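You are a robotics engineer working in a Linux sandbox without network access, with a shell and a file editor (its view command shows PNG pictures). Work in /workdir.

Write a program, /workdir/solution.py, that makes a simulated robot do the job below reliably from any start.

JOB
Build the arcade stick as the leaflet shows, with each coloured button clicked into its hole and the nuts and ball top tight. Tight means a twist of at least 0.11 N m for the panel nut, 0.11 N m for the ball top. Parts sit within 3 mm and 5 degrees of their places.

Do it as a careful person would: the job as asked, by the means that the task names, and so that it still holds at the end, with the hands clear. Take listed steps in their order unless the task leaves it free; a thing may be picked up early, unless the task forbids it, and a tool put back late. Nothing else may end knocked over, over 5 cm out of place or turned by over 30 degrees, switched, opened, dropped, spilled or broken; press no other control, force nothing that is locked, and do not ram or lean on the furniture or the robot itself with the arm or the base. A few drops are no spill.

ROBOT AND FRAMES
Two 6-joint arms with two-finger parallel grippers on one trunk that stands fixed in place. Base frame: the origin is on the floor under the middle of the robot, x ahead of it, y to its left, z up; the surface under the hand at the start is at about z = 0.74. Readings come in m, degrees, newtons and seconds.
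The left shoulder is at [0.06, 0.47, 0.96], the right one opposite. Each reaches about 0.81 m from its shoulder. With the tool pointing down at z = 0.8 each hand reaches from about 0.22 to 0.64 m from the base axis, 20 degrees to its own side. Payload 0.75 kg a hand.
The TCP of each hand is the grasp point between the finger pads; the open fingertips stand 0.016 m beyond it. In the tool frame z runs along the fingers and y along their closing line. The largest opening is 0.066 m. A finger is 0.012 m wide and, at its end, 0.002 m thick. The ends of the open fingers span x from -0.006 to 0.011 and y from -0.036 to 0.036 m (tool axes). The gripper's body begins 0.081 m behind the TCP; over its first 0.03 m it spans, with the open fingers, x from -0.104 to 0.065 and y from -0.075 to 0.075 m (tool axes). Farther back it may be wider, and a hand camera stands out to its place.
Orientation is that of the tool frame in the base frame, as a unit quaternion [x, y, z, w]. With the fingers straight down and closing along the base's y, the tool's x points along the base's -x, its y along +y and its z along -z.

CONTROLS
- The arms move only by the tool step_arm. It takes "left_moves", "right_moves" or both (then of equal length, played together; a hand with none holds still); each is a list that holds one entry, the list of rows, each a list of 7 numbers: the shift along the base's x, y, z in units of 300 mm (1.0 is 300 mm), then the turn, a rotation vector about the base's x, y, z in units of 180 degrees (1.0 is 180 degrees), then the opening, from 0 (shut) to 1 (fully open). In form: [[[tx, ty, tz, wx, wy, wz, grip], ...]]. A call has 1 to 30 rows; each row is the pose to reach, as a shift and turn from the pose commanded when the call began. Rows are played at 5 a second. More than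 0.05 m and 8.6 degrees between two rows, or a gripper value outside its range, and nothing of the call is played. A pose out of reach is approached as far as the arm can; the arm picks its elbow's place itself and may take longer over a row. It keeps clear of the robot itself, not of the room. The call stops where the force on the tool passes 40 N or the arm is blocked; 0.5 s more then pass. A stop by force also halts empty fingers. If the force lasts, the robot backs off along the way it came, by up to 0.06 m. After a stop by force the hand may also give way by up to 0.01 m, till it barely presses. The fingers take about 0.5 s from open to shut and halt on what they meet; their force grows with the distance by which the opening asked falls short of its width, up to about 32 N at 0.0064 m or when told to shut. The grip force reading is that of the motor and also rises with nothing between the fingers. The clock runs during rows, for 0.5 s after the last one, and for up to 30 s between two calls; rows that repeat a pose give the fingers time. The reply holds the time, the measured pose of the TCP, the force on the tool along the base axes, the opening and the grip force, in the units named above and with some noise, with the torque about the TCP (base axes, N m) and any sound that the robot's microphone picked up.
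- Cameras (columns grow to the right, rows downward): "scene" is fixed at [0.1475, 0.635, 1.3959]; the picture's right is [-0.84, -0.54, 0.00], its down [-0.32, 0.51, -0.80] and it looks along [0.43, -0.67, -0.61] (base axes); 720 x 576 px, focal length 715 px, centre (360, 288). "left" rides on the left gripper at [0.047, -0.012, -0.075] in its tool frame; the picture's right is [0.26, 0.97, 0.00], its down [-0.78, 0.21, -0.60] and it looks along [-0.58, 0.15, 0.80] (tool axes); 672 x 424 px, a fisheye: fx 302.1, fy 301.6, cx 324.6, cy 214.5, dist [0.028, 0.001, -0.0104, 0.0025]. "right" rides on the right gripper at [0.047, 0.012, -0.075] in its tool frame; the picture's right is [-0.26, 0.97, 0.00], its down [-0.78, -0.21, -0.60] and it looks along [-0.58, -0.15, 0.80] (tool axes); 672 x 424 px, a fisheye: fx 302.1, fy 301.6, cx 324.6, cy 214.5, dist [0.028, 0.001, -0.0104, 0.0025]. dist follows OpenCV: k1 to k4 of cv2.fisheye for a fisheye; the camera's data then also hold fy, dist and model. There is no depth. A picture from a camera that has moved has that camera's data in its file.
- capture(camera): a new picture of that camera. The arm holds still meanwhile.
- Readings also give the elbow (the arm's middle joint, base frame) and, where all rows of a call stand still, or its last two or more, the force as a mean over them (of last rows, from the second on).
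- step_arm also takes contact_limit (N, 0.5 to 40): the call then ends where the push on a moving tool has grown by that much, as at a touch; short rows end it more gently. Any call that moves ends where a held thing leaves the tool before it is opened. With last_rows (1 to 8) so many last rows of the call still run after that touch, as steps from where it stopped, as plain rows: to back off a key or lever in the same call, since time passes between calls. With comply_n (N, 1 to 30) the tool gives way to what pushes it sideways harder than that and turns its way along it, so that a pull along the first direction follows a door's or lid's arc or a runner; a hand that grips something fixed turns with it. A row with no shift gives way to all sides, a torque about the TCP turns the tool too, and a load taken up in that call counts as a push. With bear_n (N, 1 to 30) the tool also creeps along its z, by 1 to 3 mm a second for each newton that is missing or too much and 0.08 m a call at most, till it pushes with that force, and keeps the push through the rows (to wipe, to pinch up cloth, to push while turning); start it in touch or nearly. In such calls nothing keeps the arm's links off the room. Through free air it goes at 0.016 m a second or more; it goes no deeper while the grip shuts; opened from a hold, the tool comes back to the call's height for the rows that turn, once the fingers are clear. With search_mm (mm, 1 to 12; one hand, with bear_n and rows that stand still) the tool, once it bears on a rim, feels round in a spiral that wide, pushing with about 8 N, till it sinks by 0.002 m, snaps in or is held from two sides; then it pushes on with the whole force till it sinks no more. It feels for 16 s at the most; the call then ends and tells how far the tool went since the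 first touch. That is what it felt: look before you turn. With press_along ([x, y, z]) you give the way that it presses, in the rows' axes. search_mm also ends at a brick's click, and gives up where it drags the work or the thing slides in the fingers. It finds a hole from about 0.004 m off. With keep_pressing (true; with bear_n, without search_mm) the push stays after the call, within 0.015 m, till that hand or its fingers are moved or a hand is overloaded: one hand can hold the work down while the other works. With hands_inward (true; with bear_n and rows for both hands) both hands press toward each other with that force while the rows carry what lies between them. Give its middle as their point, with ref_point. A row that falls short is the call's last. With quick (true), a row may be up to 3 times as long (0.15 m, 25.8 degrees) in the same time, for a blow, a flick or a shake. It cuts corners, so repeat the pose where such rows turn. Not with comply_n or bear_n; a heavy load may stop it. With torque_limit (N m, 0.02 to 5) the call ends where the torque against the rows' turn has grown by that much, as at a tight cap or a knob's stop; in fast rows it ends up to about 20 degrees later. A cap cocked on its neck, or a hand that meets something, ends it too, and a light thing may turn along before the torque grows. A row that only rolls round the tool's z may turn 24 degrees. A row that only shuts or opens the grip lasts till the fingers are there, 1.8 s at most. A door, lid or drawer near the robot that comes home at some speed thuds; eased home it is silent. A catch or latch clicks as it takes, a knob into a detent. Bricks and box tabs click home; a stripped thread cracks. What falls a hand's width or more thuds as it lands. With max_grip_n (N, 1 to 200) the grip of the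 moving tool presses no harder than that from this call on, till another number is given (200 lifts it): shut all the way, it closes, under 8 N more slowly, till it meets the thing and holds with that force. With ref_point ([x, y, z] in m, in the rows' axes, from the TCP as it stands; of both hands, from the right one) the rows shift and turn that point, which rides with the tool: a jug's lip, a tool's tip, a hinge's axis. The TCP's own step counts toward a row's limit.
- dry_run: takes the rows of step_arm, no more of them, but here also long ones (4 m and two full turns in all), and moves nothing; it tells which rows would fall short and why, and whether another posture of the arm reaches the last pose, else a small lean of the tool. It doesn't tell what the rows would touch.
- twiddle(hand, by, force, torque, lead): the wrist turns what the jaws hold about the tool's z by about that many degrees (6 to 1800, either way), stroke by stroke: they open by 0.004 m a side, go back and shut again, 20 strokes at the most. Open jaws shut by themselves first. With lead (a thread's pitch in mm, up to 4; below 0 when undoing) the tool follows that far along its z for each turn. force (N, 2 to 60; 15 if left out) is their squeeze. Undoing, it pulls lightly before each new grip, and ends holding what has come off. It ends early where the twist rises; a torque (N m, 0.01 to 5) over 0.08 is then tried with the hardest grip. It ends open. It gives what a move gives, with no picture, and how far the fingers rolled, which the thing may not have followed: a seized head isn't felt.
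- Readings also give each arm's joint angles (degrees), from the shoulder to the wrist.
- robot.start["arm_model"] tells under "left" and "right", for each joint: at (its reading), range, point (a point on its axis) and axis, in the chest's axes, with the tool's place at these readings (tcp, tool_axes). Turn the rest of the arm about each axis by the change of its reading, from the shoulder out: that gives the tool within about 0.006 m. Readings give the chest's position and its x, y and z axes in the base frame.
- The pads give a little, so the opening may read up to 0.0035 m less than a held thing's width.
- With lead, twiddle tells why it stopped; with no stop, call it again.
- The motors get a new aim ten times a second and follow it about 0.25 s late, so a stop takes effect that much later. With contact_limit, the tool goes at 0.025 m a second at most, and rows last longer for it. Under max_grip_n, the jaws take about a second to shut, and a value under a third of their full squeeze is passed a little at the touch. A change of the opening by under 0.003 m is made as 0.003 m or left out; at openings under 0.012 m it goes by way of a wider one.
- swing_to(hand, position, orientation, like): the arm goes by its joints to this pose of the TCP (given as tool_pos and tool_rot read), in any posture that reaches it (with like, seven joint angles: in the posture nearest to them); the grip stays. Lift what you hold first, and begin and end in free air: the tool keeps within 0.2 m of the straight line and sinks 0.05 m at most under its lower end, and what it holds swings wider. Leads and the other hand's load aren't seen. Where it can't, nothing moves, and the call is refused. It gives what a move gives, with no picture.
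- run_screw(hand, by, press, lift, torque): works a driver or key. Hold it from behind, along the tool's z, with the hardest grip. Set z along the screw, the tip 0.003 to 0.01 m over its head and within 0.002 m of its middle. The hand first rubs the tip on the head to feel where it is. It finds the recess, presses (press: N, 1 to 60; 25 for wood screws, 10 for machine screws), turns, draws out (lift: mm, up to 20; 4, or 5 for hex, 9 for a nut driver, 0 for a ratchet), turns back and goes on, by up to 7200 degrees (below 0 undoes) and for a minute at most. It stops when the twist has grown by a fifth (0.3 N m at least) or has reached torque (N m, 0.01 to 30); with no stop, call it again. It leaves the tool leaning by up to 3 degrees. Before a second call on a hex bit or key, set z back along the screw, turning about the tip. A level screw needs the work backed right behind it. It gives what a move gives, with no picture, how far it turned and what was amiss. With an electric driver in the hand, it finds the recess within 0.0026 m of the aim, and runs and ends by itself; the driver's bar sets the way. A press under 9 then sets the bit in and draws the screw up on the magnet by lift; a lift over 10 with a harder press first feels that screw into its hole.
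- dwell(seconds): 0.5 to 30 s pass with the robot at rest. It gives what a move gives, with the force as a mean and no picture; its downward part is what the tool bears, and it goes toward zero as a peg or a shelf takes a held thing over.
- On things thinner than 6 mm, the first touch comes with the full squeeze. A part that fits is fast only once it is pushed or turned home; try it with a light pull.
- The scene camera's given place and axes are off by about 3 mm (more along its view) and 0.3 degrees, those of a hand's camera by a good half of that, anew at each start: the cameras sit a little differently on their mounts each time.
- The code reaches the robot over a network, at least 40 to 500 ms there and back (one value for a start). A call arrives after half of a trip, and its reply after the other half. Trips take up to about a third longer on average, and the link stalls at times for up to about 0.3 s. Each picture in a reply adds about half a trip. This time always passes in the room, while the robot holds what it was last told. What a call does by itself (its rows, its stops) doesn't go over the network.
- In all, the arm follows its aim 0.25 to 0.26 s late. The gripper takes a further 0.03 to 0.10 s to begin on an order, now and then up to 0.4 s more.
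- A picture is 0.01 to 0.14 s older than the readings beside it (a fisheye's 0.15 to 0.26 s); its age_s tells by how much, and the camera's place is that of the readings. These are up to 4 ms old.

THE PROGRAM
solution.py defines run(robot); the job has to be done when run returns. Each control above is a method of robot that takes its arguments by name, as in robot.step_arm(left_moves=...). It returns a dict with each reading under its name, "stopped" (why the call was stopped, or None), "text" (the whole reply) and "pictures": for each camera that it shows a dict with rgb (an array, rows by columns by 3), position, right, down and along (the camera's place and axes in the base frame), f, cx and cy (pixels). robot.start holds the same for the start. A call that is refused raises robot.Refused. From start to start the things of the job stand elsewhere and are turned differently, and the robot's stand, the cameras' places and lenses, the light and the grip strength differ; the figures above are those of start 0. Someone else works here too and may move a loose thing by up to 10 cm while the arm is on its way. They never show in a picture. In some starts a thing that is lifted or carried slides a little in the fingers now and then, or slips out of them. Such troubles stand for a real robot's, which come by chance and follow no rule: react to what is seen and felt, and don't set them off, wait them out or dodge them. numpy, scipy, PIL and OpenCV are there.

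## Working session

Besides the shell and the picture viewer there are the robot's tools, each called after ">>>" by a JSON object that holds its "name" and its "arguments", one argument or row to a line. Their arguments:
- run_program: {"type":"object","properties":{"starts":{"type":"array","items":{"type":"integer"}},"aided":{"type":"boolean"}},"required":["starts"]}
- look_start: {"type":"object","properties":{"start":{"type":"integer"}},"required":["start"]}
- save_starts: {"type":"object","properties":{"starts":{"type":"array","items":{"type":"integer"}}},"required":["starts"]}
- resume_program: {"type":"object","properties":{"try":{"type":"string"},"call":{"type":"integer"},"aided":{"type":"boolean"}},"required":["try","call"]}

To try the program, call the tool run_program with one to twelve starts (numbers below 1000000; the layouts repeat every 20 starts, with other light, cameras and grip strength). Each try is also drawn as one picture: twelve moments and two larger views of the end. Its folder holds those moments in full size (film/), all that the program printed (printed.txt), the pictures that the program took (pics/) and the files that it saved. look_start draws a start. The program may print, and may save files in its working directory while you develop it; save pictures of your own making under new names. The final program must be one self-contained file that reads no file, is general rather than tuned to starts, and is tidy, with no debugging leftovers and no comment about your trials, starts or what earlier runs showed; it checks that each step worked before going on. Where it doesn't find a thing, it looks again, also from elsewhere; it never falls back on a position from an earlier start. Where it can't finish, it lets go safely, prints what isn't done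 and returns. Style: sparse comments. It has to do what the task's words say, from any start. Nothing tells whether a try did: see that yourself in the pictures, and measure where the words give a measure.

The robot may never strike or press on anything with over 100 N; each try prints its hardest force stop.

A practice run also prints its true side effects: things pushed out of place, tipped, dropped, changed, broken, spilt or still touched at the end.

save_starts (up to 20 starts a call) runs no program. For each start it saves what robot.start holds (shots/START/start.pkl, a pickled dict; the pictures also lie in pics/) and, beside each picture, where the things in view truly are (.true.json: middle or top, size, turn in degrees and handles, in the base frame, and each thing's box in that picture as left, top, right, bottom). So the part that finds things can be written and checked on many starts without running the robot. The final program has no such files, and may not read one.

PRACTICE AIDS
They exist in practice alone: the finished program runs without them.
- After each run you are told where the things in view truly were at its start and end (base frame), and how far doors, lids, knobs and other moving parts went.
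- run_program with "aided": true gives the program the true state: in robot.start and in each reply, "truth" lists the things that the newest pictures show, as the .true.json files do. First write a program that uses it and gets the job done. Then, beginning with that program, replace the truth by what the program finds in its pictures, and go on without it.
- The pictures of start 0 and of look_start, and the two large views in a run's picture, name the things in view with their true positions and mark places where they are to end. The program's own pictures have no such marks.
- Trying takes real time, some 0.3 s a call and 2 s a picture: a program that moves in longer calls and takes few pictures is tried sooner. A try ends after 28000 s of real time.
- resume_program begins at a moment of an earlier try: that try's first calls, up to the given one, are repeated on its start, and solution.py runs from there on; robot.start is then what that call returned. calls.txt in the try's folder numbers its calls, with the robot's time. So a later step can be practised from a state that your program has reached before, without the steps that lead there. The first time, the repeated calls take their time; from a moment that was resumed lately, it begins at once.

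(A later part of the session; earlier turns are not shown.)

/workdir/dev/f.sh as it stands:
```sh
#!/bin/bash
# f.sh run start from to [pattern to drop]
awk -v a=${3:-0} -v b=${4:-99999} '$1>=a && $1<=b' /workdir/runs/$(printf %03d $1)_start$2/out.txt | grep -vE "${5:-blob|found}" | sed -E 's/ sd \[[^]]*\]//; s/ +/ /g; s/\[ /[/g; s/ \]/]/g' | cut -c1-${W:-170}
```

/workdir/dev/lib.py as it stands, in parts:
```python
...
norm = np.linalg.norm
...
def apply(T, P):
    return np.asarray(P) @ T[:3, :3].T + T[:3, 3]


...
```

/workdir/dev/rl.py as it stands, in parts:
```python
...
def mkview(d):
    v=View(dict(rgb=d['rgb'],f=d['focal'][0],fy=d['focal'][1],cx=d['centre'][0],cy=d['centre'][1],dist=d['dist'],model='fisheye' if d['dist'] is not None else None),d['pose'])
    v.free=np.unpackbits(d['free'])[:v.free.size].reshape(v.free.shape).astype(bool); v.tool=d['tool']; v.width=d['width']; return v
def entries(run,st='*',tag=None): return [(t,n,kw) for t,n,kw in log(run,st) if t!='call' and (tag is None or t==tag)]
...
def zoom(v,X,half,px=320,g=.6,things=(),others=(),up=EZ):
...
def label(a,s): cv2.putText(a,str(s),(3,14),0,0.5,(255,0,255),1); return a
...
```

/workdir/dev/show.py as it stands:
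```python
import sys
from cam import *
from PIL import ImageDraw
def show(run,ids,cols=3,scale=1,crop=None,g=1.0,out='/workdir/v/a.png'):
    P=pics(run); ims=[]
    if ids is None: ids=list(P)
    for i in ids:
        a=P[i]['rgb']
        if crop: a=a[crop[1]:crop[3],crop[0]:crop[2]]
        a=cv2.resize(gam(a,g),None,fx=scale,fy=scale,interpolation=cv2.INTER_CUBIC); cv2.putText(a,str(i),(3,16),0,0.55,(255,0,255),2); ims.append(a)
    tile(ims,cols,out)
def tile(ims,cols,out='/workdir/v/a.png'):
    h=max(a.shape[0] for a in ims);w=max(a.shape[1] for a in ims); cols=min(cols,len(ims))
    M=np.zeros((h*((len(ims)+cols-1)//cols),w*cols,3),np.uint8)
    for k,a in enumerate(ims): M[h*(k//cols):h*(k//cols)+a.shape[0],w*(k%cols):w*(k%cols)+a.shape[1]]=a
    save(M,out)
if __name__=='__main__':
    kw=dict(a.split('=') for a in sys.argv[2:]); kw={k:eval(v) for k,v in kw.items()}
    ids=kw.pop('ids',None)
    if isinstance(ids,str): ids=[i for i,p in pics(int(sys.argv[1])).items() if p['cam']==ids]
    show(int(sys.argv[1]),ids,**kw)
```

```bash
cd /workdir/dev; for s in 123 130 131 133 135 137 139 120; do echo == $s; W=110 ./f.sh 43 $s 0 2100 'blob|found|settle|sink|look|truth' | grep -E ' (rests|turned|pull|blocked|SLOT (nut|ball)) ' | sed -E 's/ clock.*//; s/(rests \[[^ ]+ [^ ]+ [^ ]+) .*/\1]/; s/(turned [0-9]+ \[[^ ]+ [^ ]+ [^ ]+) [^]]*\]/\1]/; s/blocked.*/X/; s/^[0-9]+ //' | awk '/SLOT|rests/{printf "\n"} {printf "%s ",$0}' | grep rests | cut -c1-165 | head -9; done
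```

```text
== 123
rests [-0.05 0.52 7.04] turned 7 [-0.12 0.44 0.32] [0. -0.5 -0.7] pull [-2.52 1.03 0.17] [2.8 4.2 -9.1] pull [-3.65 1.63 1.4] [0.2 -0.4 -11.1] 
rests [0.27 0.22 6.74] turned 7 [-0.4 0.39 0.4] [-0.4 -0.4 2.] pull [-1.52 -0.87 -0.03] [6.5 4.6 -0.1] pull [-3.75 -2.01 0.24] [-3.7 -1.8 -4.1] 
rests [0.18 0.83 6.61] turned 7 [-0.68 -0.45 0.12] [0.2 0.7 -3.2] pull [-0.94 -0.51 0.29] [5.2 8.6 -1.1] pull [-2.81 -1.7 0.28] [4.6 7.6 -5.4] 
rests [-0.09 0.47 7.25] turned 7 [-0.02 0.15 0.12] [3.3 -2.5 -1.9] pull [-1.8 0.95 0.17] [-4.8 4. -6.7] pull [-3.03 2.11 -0.05] [2.9 -0.7 2.5] X X X X X X 
rests [0.16 0.38 5.37] turned 7 [-0.52 0.23 0.45] [2.8 4.1 1.2] pull [-1.1 -1.63 0.31] [5.7 7.9 0.8] pull [-0.88 -3.23 0.97] [1.3 0.6 -6.1] 
== 130
rests [-0.06 1.01 7.48] turned 7 [0.08 0.61 -0.4] [2.6 2.9 0.4] pull [-1.59 0.53 0.76] [0.4 0. -9.2] pull [-2.41 0.82 1.51] [3.3 4.6 -9.9] 
rests [-0.28 0.55 6.64] turned 7 [-0.53 0.3 0.05] [-0.3 -0.6 -4.8] pull [-2.33 -1.12 -0.14] [-0.4 -0.4 -2.8] pull [-2.74 -1.3 -0.04] [0.7 0. -4.7] 
rests [0.1 1.27 6.63] turned 7 [-0.29 0.34 -0.21] [-0.8 0.5 -1.4] pull [-1.27 -0.55 0.03] [3.9 6.7 -5.] pull [-2.85 -1.54 0.22] [-1.3 0.2 -2.3] 
rests [1.08 -0.27 5.5] turned 7 [0.69 -0.39 0.68] [6. -5.7 3.1] pull [-2.32 1.13 0.16] [1. -0.1 -0.1] pull [-2.95 1.6 0.76] [1.2 -1.4 -6.1] X X X X X X X X X 
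rests [0.71 0.04 6.59] turned 7 [-2.25 -0.41 0.39] [-3.4 -3.7 0.5] pull [-1.58 -1.14 0.37] [4.7 5.4 -0.1] pull [-2.14 -0.26 6.2] [1. 2.6 0.1] X 
rests [1.53 0.95 6.12] turned 7 [-2.13 2.27 0.17] [6.1 8.5 3.3] pull [-0.83 -0.76 0.37] [7. 9. 1.8] pull [-1.76 -0.04 7.05] [3. 4.1 -0.3] X 
rests [1.7 0.99 5.58] turned 7 [-1.99 -0.05 1.34] [-0.7 -0.5 0.5] pull [-2.05 -0.34 1.55] [4.6 6.1 -0.7] pull [-2.44 -0.75 0.93] [2.8 3.3 -1.6] 
== 131
rests [-0.28 0.24 7.01] turned 7 [-0.61 0.21 0.03] [-2.4 -1.8 -2.6] pull [-2.44 1.26 0.39] [3.5 5. -9.7] pull [-2.65 1.87 1.52] [1.5 1.6 -9.6] 
rests [0.11 0.3 6.9] turned 7 [-0.13 1.17 0.26] [0.5 0.8 -0.6] pull [-1.7 -1.03 -0.14] [4.9 4.3 0.3] pull [-3.17 -1.57 0.13] [3.2 2.5 -5.] 
rests [-0.19 -0.03 6.55] turned 7 [-1.37 -0.04 0.1] [-1.3 -1.5 -3.4] pull [-0.56 -0.41 0.1] [2.7 3.9 -3.] pull [-2.29 -1.39 0.14] [3.1 5.3 -4.4] 
rests [-0.38 1.6 6.12] turned 7 [-0.14 0.99 -0.05] [-3. 2.5 2.2] pull [-1.78 0.79 -0.11] [3.6 -3. 2.5] pull [-2.35 1.17 -0.01] [0.1 -0.4 -7.2] X X X X X X 
rests [2.06 1.18 4.68] turned 7 [-0.83 -1.03 0.55] [3.3 2.4 -0.7] pull [-0.16 -0.36 0.04] [5.6 6.5 -5.5] pull [-0.52 -0.99 0.13] [9.2 12.1 -0.3] 
== 133
rests [-0.26 0.04 7.77] turned 7 [-0.34 -0.12 0.01] [0.5 -0.1 -2.3] pull [-2.64 1.42 0.44] [3.3 3. -9.6] pull [-3.2 2.15 2.05] [2.9 3.6 -9.8] 
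rests [0.3 0.61 5.54] turned 7 [-0.54 -0.04 1.72] [-2.4 -1.8 -5.4] pull [-1.7 -0.85 0.17] [2.9 1.8 -2.4] pull [-2.99 -1.65 0.13] [-0.2 0.9 -3.2] 
rests [-0.26 0.49 7.] turned 7 [-0.09 0.31 0.18] [2.3 -2.5 -3.2] pull [-3.77 -2.2 0.18] [3.2 -3.7 -10.] pull [-4.25 -2.39 0.66] [4.5 -5.3 -11.3] 
rests [0.2 0.62 6.63] turned 7 [-0.11 0.22 0.42] [4.5 -3.8 1.1] pull [-0.77 0.5 0.28] [5.3 -3.5 -4.7] pull [-3.15 2.28 0.08] [3.1 -1.9 -6.9] X X X X X X X X X X X X 
rests [1.42 -0.57 5.46] turned 7 [0.97 0.42 -0.09] [7.5 -5.6 1.3] pull [-1.04 0.97 1.31] [3.9 -3.5 -2.5] pull [-1.54 1.52 1.39] [8.2 -5.7 -8.] 
== 135
rests [0.18 0.12 7.26] turned 7 [-0.01 0.23 0.45] [-1. -1.2 -4.1] pull [-3.54 2.5 1.4] [1.9 3.6 -9.6] pull [-4.22 2.47 1.23] [5.4 6.7 -10.4] 
rests [-0.91 -0.77 7.05] turned 7 [-1.74 0.14 0.52] [3.6 3.1 -2.3] pull [-0.9 -0.71 0.16] [1.8 1.9 -6.2] pull [-3.77 -1.99 0.24] [1.9 1.1 -7.3] 
rests [-0.4 -0.2 6.49] turned 7 [-1.21 -0.96 0.22] [-0.4 0.2 -3.4] pull [-0.79 -0.55 0.16] [4.6 6.2 -4.8] pull [-2.02 -1.01 0.21] [2.8 5.2 1.1] 
rests [-0.57 0.74 6.] turned 7 [-0.43 0.72 -0.19] [-0.1 -0.1 1.7] pull [-2.04 1.32 0.08] [0. 0.5 -2.9] pull [-2.5 1.67 0.02] [3.8 -2.8 -1.] X X X X X X X X X X X X X
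rests [3.47 -0.24 5.9] turned 7 [2.15 4.06 0.44] [2.6 3.7 2.5] pull [0.78 1.47 3.45] [1.9 2.4 0.7] pull [-0.42 1.41 2.8] [-1.8 -1.4 0.3] 
rests [0.23 -0.69 7.98] turned 7 [0.09 -0.03 0.41] [-2.4 2.9 -1.9] pull [0.47 -0.7 5.11] [-3.9 3. -1.7] X 
rests [-0. -1.97 7.93] turned 7 [-0.88 -1.48 0.19] [-0.6 0.5 -1.] pull [1.34 -0.76 5.15] [2.3 -2.7 -0.8] X 
rests [0.93 -1.18 7.84] turned 7 [0.39 -1.48 0.28] [0.6 -1. -0.1] pull [1.27 -0.8 4.95] [6. -4.6 -0.2] X 
rests [-0.67 0.13 8.07] turned 7 [-0.42 -0.77 0.01] [1.7 -0.6 -0.8] pull [1.21 -0.63 6.83] [5.7 -5.4 0.] X 
== 137
rests [-0.52 -0.18 7.55] turned 7 [-0.88 0.08 0.04] [-1.1 -0.8 -4.] pull [-0.52 0.19 -0.] [5.1 4.8 -7.5] pull [-2.76 0.76 0.78] [7.6 7.7 -3.] 
rests [-0.13 0.37 7.] turned 7 [-0.33 0.08 0.18] [3. 2.3 -1.6] pull [-2.37 -0.93 0.11] [-2.9 -2.2 -6.8] pull [-3.2 -1.32 0.13] [-8.3 -5.6 -8.2] 
rests [0. -0.03 6.47] turned 7 [1.2 -0.91 0.21] [4.7 7.2 1.6] pull [0.17 -0.48 4.88] [1.1 0.3 -1.5] X 
rests [-0.58 0.73 6.35] turned 7 [-0.91 0.5 0.36] [3.9 7.4 -0.2] pull [-0.88 -0.77 -0.29] [3.9 7. -0.4] pull [-2.89 -1.67 -0.06] [-4.4 -5.1 -7.6] 
rests [0.2 0.74 6.5] turned 7 [0.24 0.12 0.24] [-3.2 2. -3.4] pull [-1.76 1.21 0.19] [-4.8 3.4 -8.3] pull [-2.13 0.92 1.37] [4.9 -3.5 -9.1] X X X X X X X 
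rests [0.15 1.11 5.85] turned 7 [-0.05 0.24 -0.06] [2.1 1.1 1.] pull [-0.72 -1.18 0.99] [2.1 2. -2.] pull [-1.19 -1.82 0.31] [0. -1. -2.4] 
== 139
rests [0.02 0.32 7.26] turned 7 [-0.07 0.15 0.26] [0.5 -0.9 -1.4] pull [-2.46 1.52 1.63] [2.7 5.1 -9.] pull [-3.28 1.67 1.64] [1.7 3.3 -10.3] 
rests [-0.76 0.5 7.15] turned 7 [-1.06 0.55 -0.01] [2.9 2.7 -1.5] pull [-1.26 -0.8 0.18] [1.8 1.1 -5.8] pull [-2.68 -1.5 0.45] [3. 1.5 -7.2] 
rests [-0.33 0.19 6.49] turned 7 [-0.84 -0.9 0.37] [2.2 1.7 -2.4] pull [-1.36 -0.86 0.11] [3.7 5.7 -4.4] pull [-2.35 -1.42 -0.13] [3. 3.1 -0.9] 
rests [0.3 0.68 5.62] turned 7 [0.46 0.48 -0.25] [6.2 -5.6 2.3] pull [-2.12 1.17 0.2] [-4.7 2.3 -2.5] pull [-3.31 1.75 0.14] [-0.2 -1.9 -6.4] X X X X 
rests [0.85 1.51 5.92] turned 7 [-0.33 0.02 -0.42] [-0.1 0.4 -0.5] pull [-0.55 -1.1 0.38] [1.9 2.2 -0.2] pull [-0.84 -1.88 1.3] [4.1 4.6 -3.5] 
== 120
rests [-0.31 0.57 7.45] turned 7 [-0.5 1.01 -0.19] [3.2 2.3 -0.9] pull [-3.96 2.68 0.09] [3.7 5.2 -2.9] pull [-4.59 3.27 1.79] [5.3 4.7 -9.7] 
rests [-0.07 0.52 7.26] turned 7 [-0.71 0.34 0.24] [5.1 3.7 1.] pull [-0.54 -0.13 0.07] [3.5 3. -6.] pull [-2.07 -0.9 -0.17] [6.6 4.8 -1.] 
rests [0.16 0.67 5.89] turned 7 [0.05 0.07 0.56] [1.2 0.1 -1.8] pull [-1.63 -0.23 0.4] [5.4 -5.9 -8.2] pull [-2.02 -0.25 0.5] [6.5 -5.8 -11.8] 
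rests [-0.5 0.62 6.35] turned 7 [-0.51 0.23 0.44] [0.7 -0.1 0.5] pull [-0.32 0.2 0.3] [4.1 -3.4 -5.2] pull [-0.85 0.53 1.23] [7.2 -6.1 -7.9] 
rests [1.08 0.5 4.81] turned 7 [1.28 0.28 0.17] [-1.6 1.2 -0.6] pull [-0.87 0.54 1.92] [0.8 -0.2 -6.5] pull [-1.49 0.82 2.03] [2.1 -2.1 -8.6] 
```

```bash
cd /workdir/dev; python3 - <<'E'
from rl import *
ims=[]; last=None; L=entries(43,135); V=[]
for t,n,kw in L:
    if t=='look': V.append((n,kw))
    if t=='refit' and kw['kind']=='ball' and n>1985 and (last is None or norm(kw['pose'][:3,3]-last)>.02) and len(ims)<15:
        last=kw['pose'][:3,3]; ims.append(label(zoom(mkview(V[-1][1]['view']),apply(kw['pose'],(0,0,.0155)),.028,200),n))
tile(ims,5)
E
ls /workdir/runs/043_start130/film | tail -5
```

```text
07_4909s.png
08_5257s.png
09_5496s.png
10_5859s.png
11_5997s.png
```

View /workdir/v/a.png

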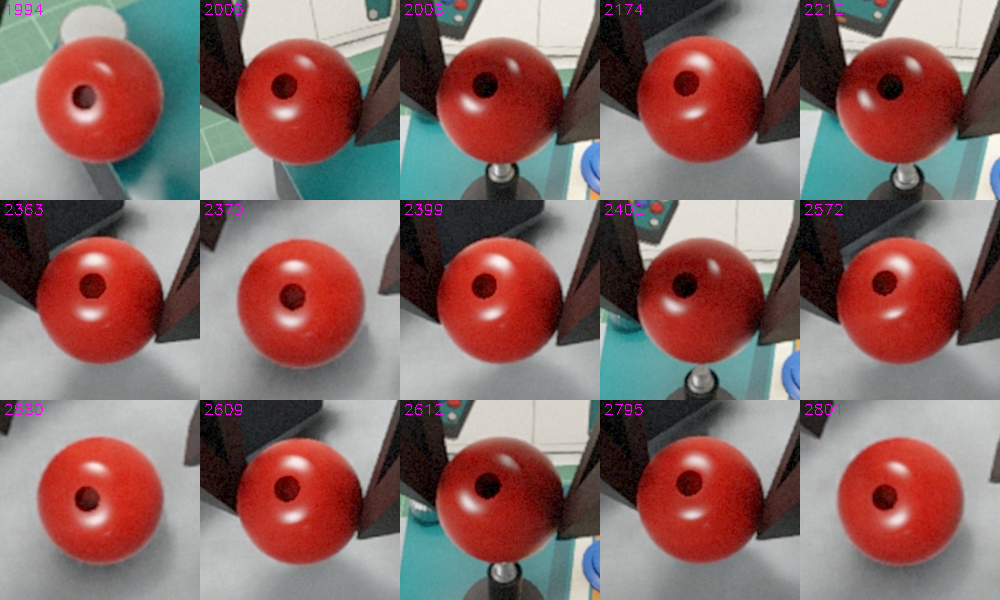

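View /workdir/runs/043_start130/film.png

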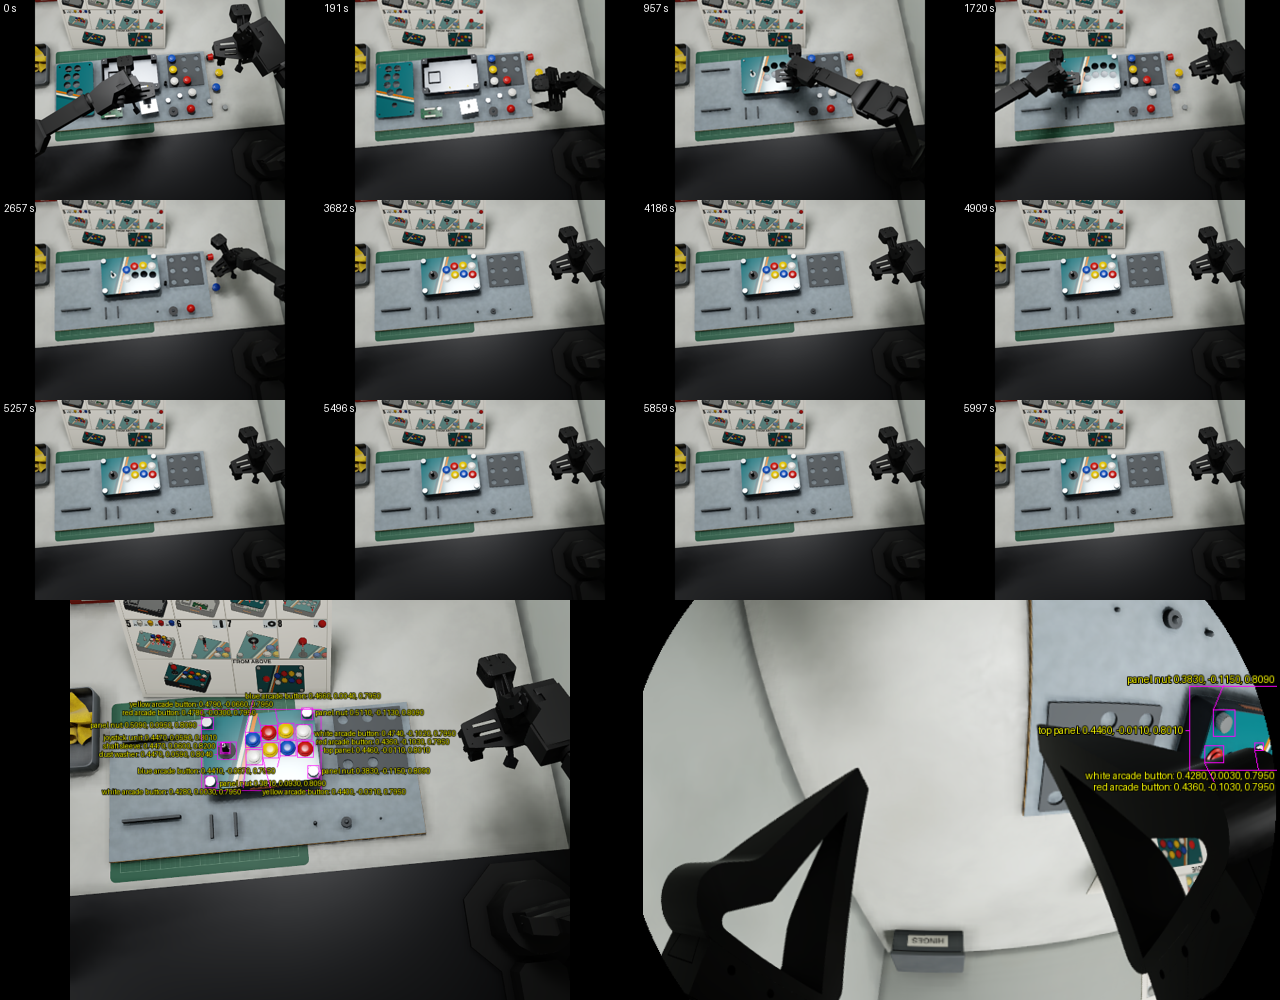

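```bash
cd /workdir/dev; for s in 131 137 120; do echo == $s; W=135 ./f.sh 43 $s 0 99999 'blob|found|truth|settle|sink|look' | grep -B4 TROUBLE; done; echo == 133;  W=110 ./f.sh 43 133 0 99999 'blob|found|truth|settle|sink|look|refit' | grep -B22 -A3 TROUBLE
```

```text
== 131
1058 seat 1 off 0.24 [-0.23 0.06 19.8 -0.2 0.02 0.11]
1061 blocked [-0.06 -0.56 14.08 -0.2 0.12 0.04]
1064 refit button [-0.14 -0.03 0.49 4.73 -5.17 -0.09] n 104 sh 0.60 -> [-10.27 -56.41 801.29]
1064 seat 2 off 2.10 [1.57 2.07 21.29 4.79 -4.98 0.09]
1064 TROUBLE the right hand does not reach that far
== 137
1265 seat 1 off 0.88 [0.84 -0.28 20.22 -0.01 -0.06 0.01]
1269 blocked [-1.35 -0.76 12.44 -0.16 0.27 0.05]
1278 refit button [-0.76 -0.63 1.56 11.27 -16.84 -0.49] n 96 sh 0.74 -> [21.36 -94.94 800.74]
1278 seat 2 off 4.28 [5.23 3.74 20.74 11.08 -16.5 -0.51]
1278 TROUBLE the right hand does not reach that far
--
1534 shaft [1.79 70.32]
1534 PLAN sleeve [-171.9 -116.2 766.4] t0 s0.54 left cost 0.67 lean 25
1537 refit sleeve [2.84 -1.68 0.46 -0.02 0.04 0.] n 58 sh 0.71 -> [-169.12 -117.9 749.07]
1541 at pick err [-0.4 0.84 11.33 -0.26 0.17 -0.02] 0.011326801996060065
1556 TROUBLE the fingers missed the sleeve
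== 120
248 refit board [-0.95 -0.29 0.8 -0.01 -0.11 0.31] n 203 sh 0.64 -> [-150.23 90.14 760.64]
254 at pick err [0.67 -0.69 -2.11 -0.31 0.17 -0.27] -0.0021118490588801775
255 shut width 11.0 of 12.0 24.4
257 refit board [0.61 -1.21 -0.05 5.49 -1.05 0.18] n 92 sh 0.68 -> [-150.15 87.14 782.58]
257 TROUBLE the board cannot be set down the way it is held
--
975 stroke 4.50 [0.12 1.49 0.19] [-0.09 -0.28 -0.27 -0.17 -0.42 -0.53] [-4.15 0.52 -0.02] 0.02 0
977 slid [-1.69 3.22 0. -0. 0. 1.41] [-48.33 41.34 0. 0. 0. -0.03]
979 stroke 4.75 [0.16 -0.1 -1.05] [0.64 -0.56 1.21 -0.41 -0.85 0.06] [0.14 -2.43 0.32] 0.12 0
982 slid [1.86 -4.25 0. -0. 0. 0.76] [-45.05 36.24 0. 0. 0. 0.72]
982 TROUBLE the nut got away while it was turned
--
1605 refit washer [-0.53 1.01 0.3 -0.09 0. 0.] n 75 sh 0.84 -> [-167.57 -164.09 760.44]
1609 at pick err [1.43 -0.33 0.43 -0. -0.22 -0.04] 0.0004303337633516646
1610 shut width 36.4 of 38.0 7.2
1612 refit washer [-0.07 0.05 -1.11 2.4 3.49 -0.08] n 59 sh 0.82 -> [-167. -162.21 783.75]
1612 TROUBLE the washer cannot be set down the way it is held
== 133
1087 blocked [1.72 0.63 14.72 2.66 -4.26 0.28]
1093 seat 2 off 0.48 [0.38 0.36 21.12 2.24 -3.31 -0.01]
1096 blocked [1.12 0.6 15.24 2.39 -3.31 -0.1]
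1100 slid [1.03 1. 0. -0. 0. 0.36] [-30.01 17.04 0. 0. 0. -1.43]
1100 seat 3 off 3.26 [-2.66 -1.7 22.26 -2.22 2.77 -0.22]
1108 seat 3 off 0.39 [0.73 0.39 20.01 -0.06 0.06 0.02]
1110 blocked [0.84 0.66 18.27 0.02 -0. 0.02]
1114 slid [-1.04 -0.59 0. -0. 0. -0.13] [-30.84 16.51 0. 0. 0. -1.56]
1114 seat 4 off 0.04 [-1.1 -0.39 21.76 -1.86 3.43 -0.2]
1117 blocked [-0.17 0.35 17.28 -1.71 3.3 -0.2]
1120 seat 5 off 0.77 [0.63 0.27 20.8 -0.52 1.14 -0.22]
1124 seat 5 off 0.35 [0.97 -0.62 20.01 -0.06 -0.03 0.25]
1128 blocked [0.2 0.37 14.15 0.13 -0.13 0.33]
1135 seat 6 off 1.07 [1.4 0.61 21.11 1.63 -5.41 -0.19]
1143 seat 6 off 1.12 [-0.83 1.82 21.81 0.08 -0.04 -0.01]
1151 seat 6 off 0.96 [-0.99 0.24 17.53 -0.05 0.19 0.14]
1153 blocked [-0.14 0.28 15.06 0.11 0.01 0.07]
1162 seat 7 off 0.83 [0.16 -0.24 21.84 0.57 -0.05 0.01]
1164 seat 7 off 0.21 [-0.47 -0.67 20.95 -0.08 -0.07 0.02]
1167 blocked [0.34 -0.23 16.47 0.06 -0.14 0.06]
1173 seat 8 off 0.52 [0.53 0.46 20.72 0.31 -0.41 -0.3]
1176 blocked [0.74 0.76 16.2 0.32 -0.36 -0.3]
1176 TROUBLE the white button does not go into its place
1190 scene [0.82 -0.41 -0.01 0. 0. -0.01] 0.6928874766167844
1190 SLOT white button [26. -92.] clock 2982.4 real 1818 cpu 149 mem 604
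1190 PLAN white button [-106.1 -151. 765.5] t0 s0.67 right cost 0.45 lean 15
```

```bash
cd /workdir/dev; ls; wc -l src/*.py; cat mk.sh; cat common.py; cat s3.py
```

```text
D15.pkl
D6.pkl
ba.py
ba2.pkl
ba2.py
cam.py
cams.npy
common.py
common_v2.py
dry.py
e1.py
e10.py
e11.py
e2.py
e3.py
e4.py
e5.py
e6.py
e7.py
e8.py
e9.py
ed.py
explib.py
f.sh
found_0.pkl
found_1.pkl
found_10.pkl
found_2.pkl
found_3.pkl
found_4.pkl
found_5.pkl
found_6.pkl
found_7.pkl
found_8.pkl
found_9.pkl
g.pkl
g2.pkl
g3_1.0.pkl
g3_2.0.pkl
g4.pkl
harness.py
jt.py
kin.py
lags.pkl
lib.py
mk.sh
mont.py
o.png
o1.txt
o2.txt
o4.txt
p1.py
p2.py
p3.py
pf2.py
pfit.py
plt.py
poses15.pkl
poses6.pkl
poses6b.pkl
r1.py
r2.py
r3.py
r3a.py
r4.py
r4a.py
r5.py
r6.py
r7.py
r8.py
rl.py
s1.py
s2.py
s3.py
s4.py
show.py
src
src_v0
src_v1
src_v2
src_v3
src_v4
src_v5
src_v6
src_v7
src_v8
src_v9
sv.py
t.py
t1.py
t10.py
t100.py
t101.py
t102.py
t103.py
t11.py
t12.py
t13.py
t14.py
t15.py
t16.py
t17.py
t18.py
t19.py
t2.py
t20.py
t21.py
t22.py
t23.py
t24.py
t25.py
t26.py
t27.py
t28.py
t29.py
t3.py
t30.py
t31.py
t32.py
t33.py
t34.py
t35.py
t36.py
t37.py
t38.py
t39.py
t4.py
t40.py
t41.py
t42.py
t43.py
t44.py
t45.py
t46.py
t47.py
t48.py
t49.py
t5.py
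t50.py
t51.py
t52.py
t53.py
t54.py
t55.py
t56.py
t57.py
t58.py
t59.py
t6.py
t60.py
t61.py
t62.py
t63.py
t64.py
t65.py
t66.py
t67.py
t7.py
t70.py
t71.py
t72.py
t73.py
t74.py
t75.py
t76.py
t77.py
t78.py
t79.py
t8.py
t80.py
t81.py
t82.py
t83.py
t84.py
t85.py
t86.py
t9.py
t90.py
t91.py
t92.py
t93.py
t94.py
t95.py
t96.py
t97.py
t98.py
t99.py
trk.py
truth.py
x1.py
x2.py
x3.py
zoom.py
   494 src/a_geom.py
   322 src/b_arm.py
   156 src/c_kit.py
   160 src/d_plan.py
   156 src/e_find.py
   258 src/f_cell.py
   514 src/g_job.py
    15 src/h_run.py
  2075 total
#!/bin/bash
cd /workdir/dev; cat src/[a-x]_*.py > lib.py; cat lib.py harness.py "$@" > /workdir/solution.py; printf "def note(*a): pass\ndef mmdeg(d): return d\n" >> lib.py
if [ -n "$CK" ]; then python3 -c "
import base64,zlib,sys,pickle
b=open('/workdir/runs/$CK','rb').read(); print('resume at call',pickle.loads(b)[0],file=sys.stderr); print('CK =',base64.b64encode(zlib.compress(b)))" >> /workdir/solution.py; fi
python3 -m py_compile /workdir/solution.py

CELL = []
def K(p): return apply(inv(CELL[0].bench.pose), p) * 1e3
def tell(p): return f'{p.name} {K(p.middle).round(1)} t{p.tilt / DEG:.0f} s{getattr(p, "share", 0):.2f}'
def state(c):
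    arms = [{k: v for k, v in vars(a).items() if k not in ('robot', 'held', 'reply', 'grip')} for a in c.arms]
    parts = [{k: v for k, v in vars(p).items() if k != 'shape'} for p in c.parts]
    slots = [(c.parts.index(s.part) if s.part else None, s.done, s.tries) for s in c.slots]
    return len(Spy.calls), c.bench.pose, c.case.pose, arms, parts, slots, {k: v for k, v in vars(c).items() if k in ('lost_at', 'scene', 'barred')}
def restore(robot):
    import base64, zlib
    n, kit, case, arms, parts, slots, lost = _pickle.loads(zlib.decompress(base64.b64decode(CK)))
    Spy.calls += [0] * n; c = object.__new__(Job); c.robot = robot; CELL.append(c); c.barred = []; vars(c).update(lost); c.steps = steps()
    c.body = Thing('body', body_shape(), frame((0, 0, .96))); c.case, c.bench, c.room, c.tray = (Thing(k, s, kit) for k, s in (('case', case_shape()), ('bench', bench_shape()), ('room', room_shape()), ('tray', tray_shape()))); c.case.pose = case
    c.parts = []
    for p in parts: t = Thing(p['kind'], SHAPES[p['kind']], None); vars(t).update(p); c.parts.append(t)
    for s, (k, s.done, s.tries) in zip(c.slots, slots): s.part = None if k is None else c.parts[k]
    c.arms = c.left, c.right = object.__new__(Arm), object.__new__(Arm); r = robot.dwell(seconds=0.5)
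    for a, s in zip(c.arms, arms): vars(a).update(s); a.robot = robot; a.held = a.grip = None; a.read(r)
    return c
T0 = _time.time()
def note(*a):
    try: note_(*a)
    except Exception as e: say('HARNESS', a[0], repr(e))
class Stop(BaseException): pass
TROUBLES = []
def note_(tag, *a):
    if tag == 'TROUBLE': TROUBLES.append(a)
    if tag == 'SLOT' and len(TROUBLES) > 7: raise Stop()
    if tag == 'look':
        arm, v, f = a
        say('look', arm.name, K(arm.at), *(('innov', mmdeg(-f.d), 'n %d sh %.2f' % (f.count, f.share), 'sd', np.sqrt(np.diag(f.cov))[:3] * 1e3) if f else ()), '' if v.sure else 'BAD')
        w = copy.copy(v)
        if v.sure: w.pose = inv(moved(np.eye(4), f.d, f.pivot)) @ v.pose
        c = CELL[0]
        keep('look', view=w, hand=arm.name, q=arm.q, sure=v.sure, kit=c.bench.pose, case=c.case.pose, parts=[(p.kind, p.pose, p.colour, p.fitted) for p in c.parts])
    elif tag == 'scene': say('scene', *((mmdeg(a[1].d), a[1].share) if a[1] else ())); keep('scene', view=a[0], case=CELL[0].case.pose)
    elif tag == 'refit':
        p, vs, f = a
        say('  refit', p.kind, *((mmdeg(f.d), 'n %d sh %.2f' % (f.count, f.share), 'sd', mmdeg(np.sqrt(np.diag(f.cov))), '->', K(moved(p.pose, f.d, f.pivot)[:3, 3])) if f else ('none',)))
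        if f: keep('refit', kind=p.kind, before=p.pose, pose=moved(p.pose, f.d, f.pivot))
    elif tag == 'at pick': say('  at pick err', mmdeg(gap(a[0].pose, a[1])), a[2])
    elif tag == 'shut': say('  shut width %.1f of %.1f' % (a[0].width * 1e3, a[1].width * 1e3), a[0].reply[a[0].name + '_grasp_force'])
    elif tag == 'sink': say('sink', K(a[0] / 1e3), *a[1:])
    elif tag == 'blob': say('blob', K(a[0]).round(), a[1], ' '.join(f"{p.kind[:3]}:{p.share:.2f}/{p.merit:.0f}/t{p.tilt / DEG:.0f}" for p in a[2] if p))
    elif tag in ('found', 'gone'): say(tag, tell(a[0]))
    elif tag == 'shaft': say(tag, a[0])
    elif tag == 'plan': say('PLAN', tell(a[0]), a[2].name, 'cost %.2f lean %.0f' % (a[1], angle(a[3].pose[:3, 2], -EZ) / DEG))
    elif tag == 'stage': say('STAGE', tell(a[0]), a[1].name, 'lean %.0f' % (angle(a[2].pose[:3, 2], -EZ) / DEG), '->', tell(a[0].put(a[3])))
    elif tag == 'SLOT':
        say('SLOT', a[1].name, a[1].nominal[:2, 3] * 1e3, 'clock', a[0].robot.clock, 'real %.0f cpu %.0f mem %.0f' % (_time.time() - T0, _time.process_time(), __import__('resource').getrusage(0).ru_maxrss / 1e3))
        say('truth', [(x['name'][:9], x['centre'], x['yaw'], x['tilt']) for x in a[0].robot.truth or () if x['name'] == 'top panel' or x['centre'][2] > .79])
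        _pickle.dump(state(a[0]), open(f'ck_{len(Spy.calls)}.pkl', 'wb'))
    else: say(tag, *a)

def run(robot):
    try: run_(robot)
    except Stop: say('STOPPED'); print('stopped')
    except Exception:
        import traceback; say('CRASH', traceback.format_exc()); print('crash')

def run_(robot):
    robot = Spy(robot)
    if 'CK' in globals(): c = restore(robot)
    else:
        c = Job(robot); CELL.append(c); keep('truth', truth=robot.truth)
        c.prepare(); c.search()
    c.build(); c.park(c.arms)
    say('END', [s.name for st in c.steps for s in st if not s.done], 'clock', robot.clock, 'real %.0f cpu %.0f' % (_time.time() - T0, _time.process_time()))
```

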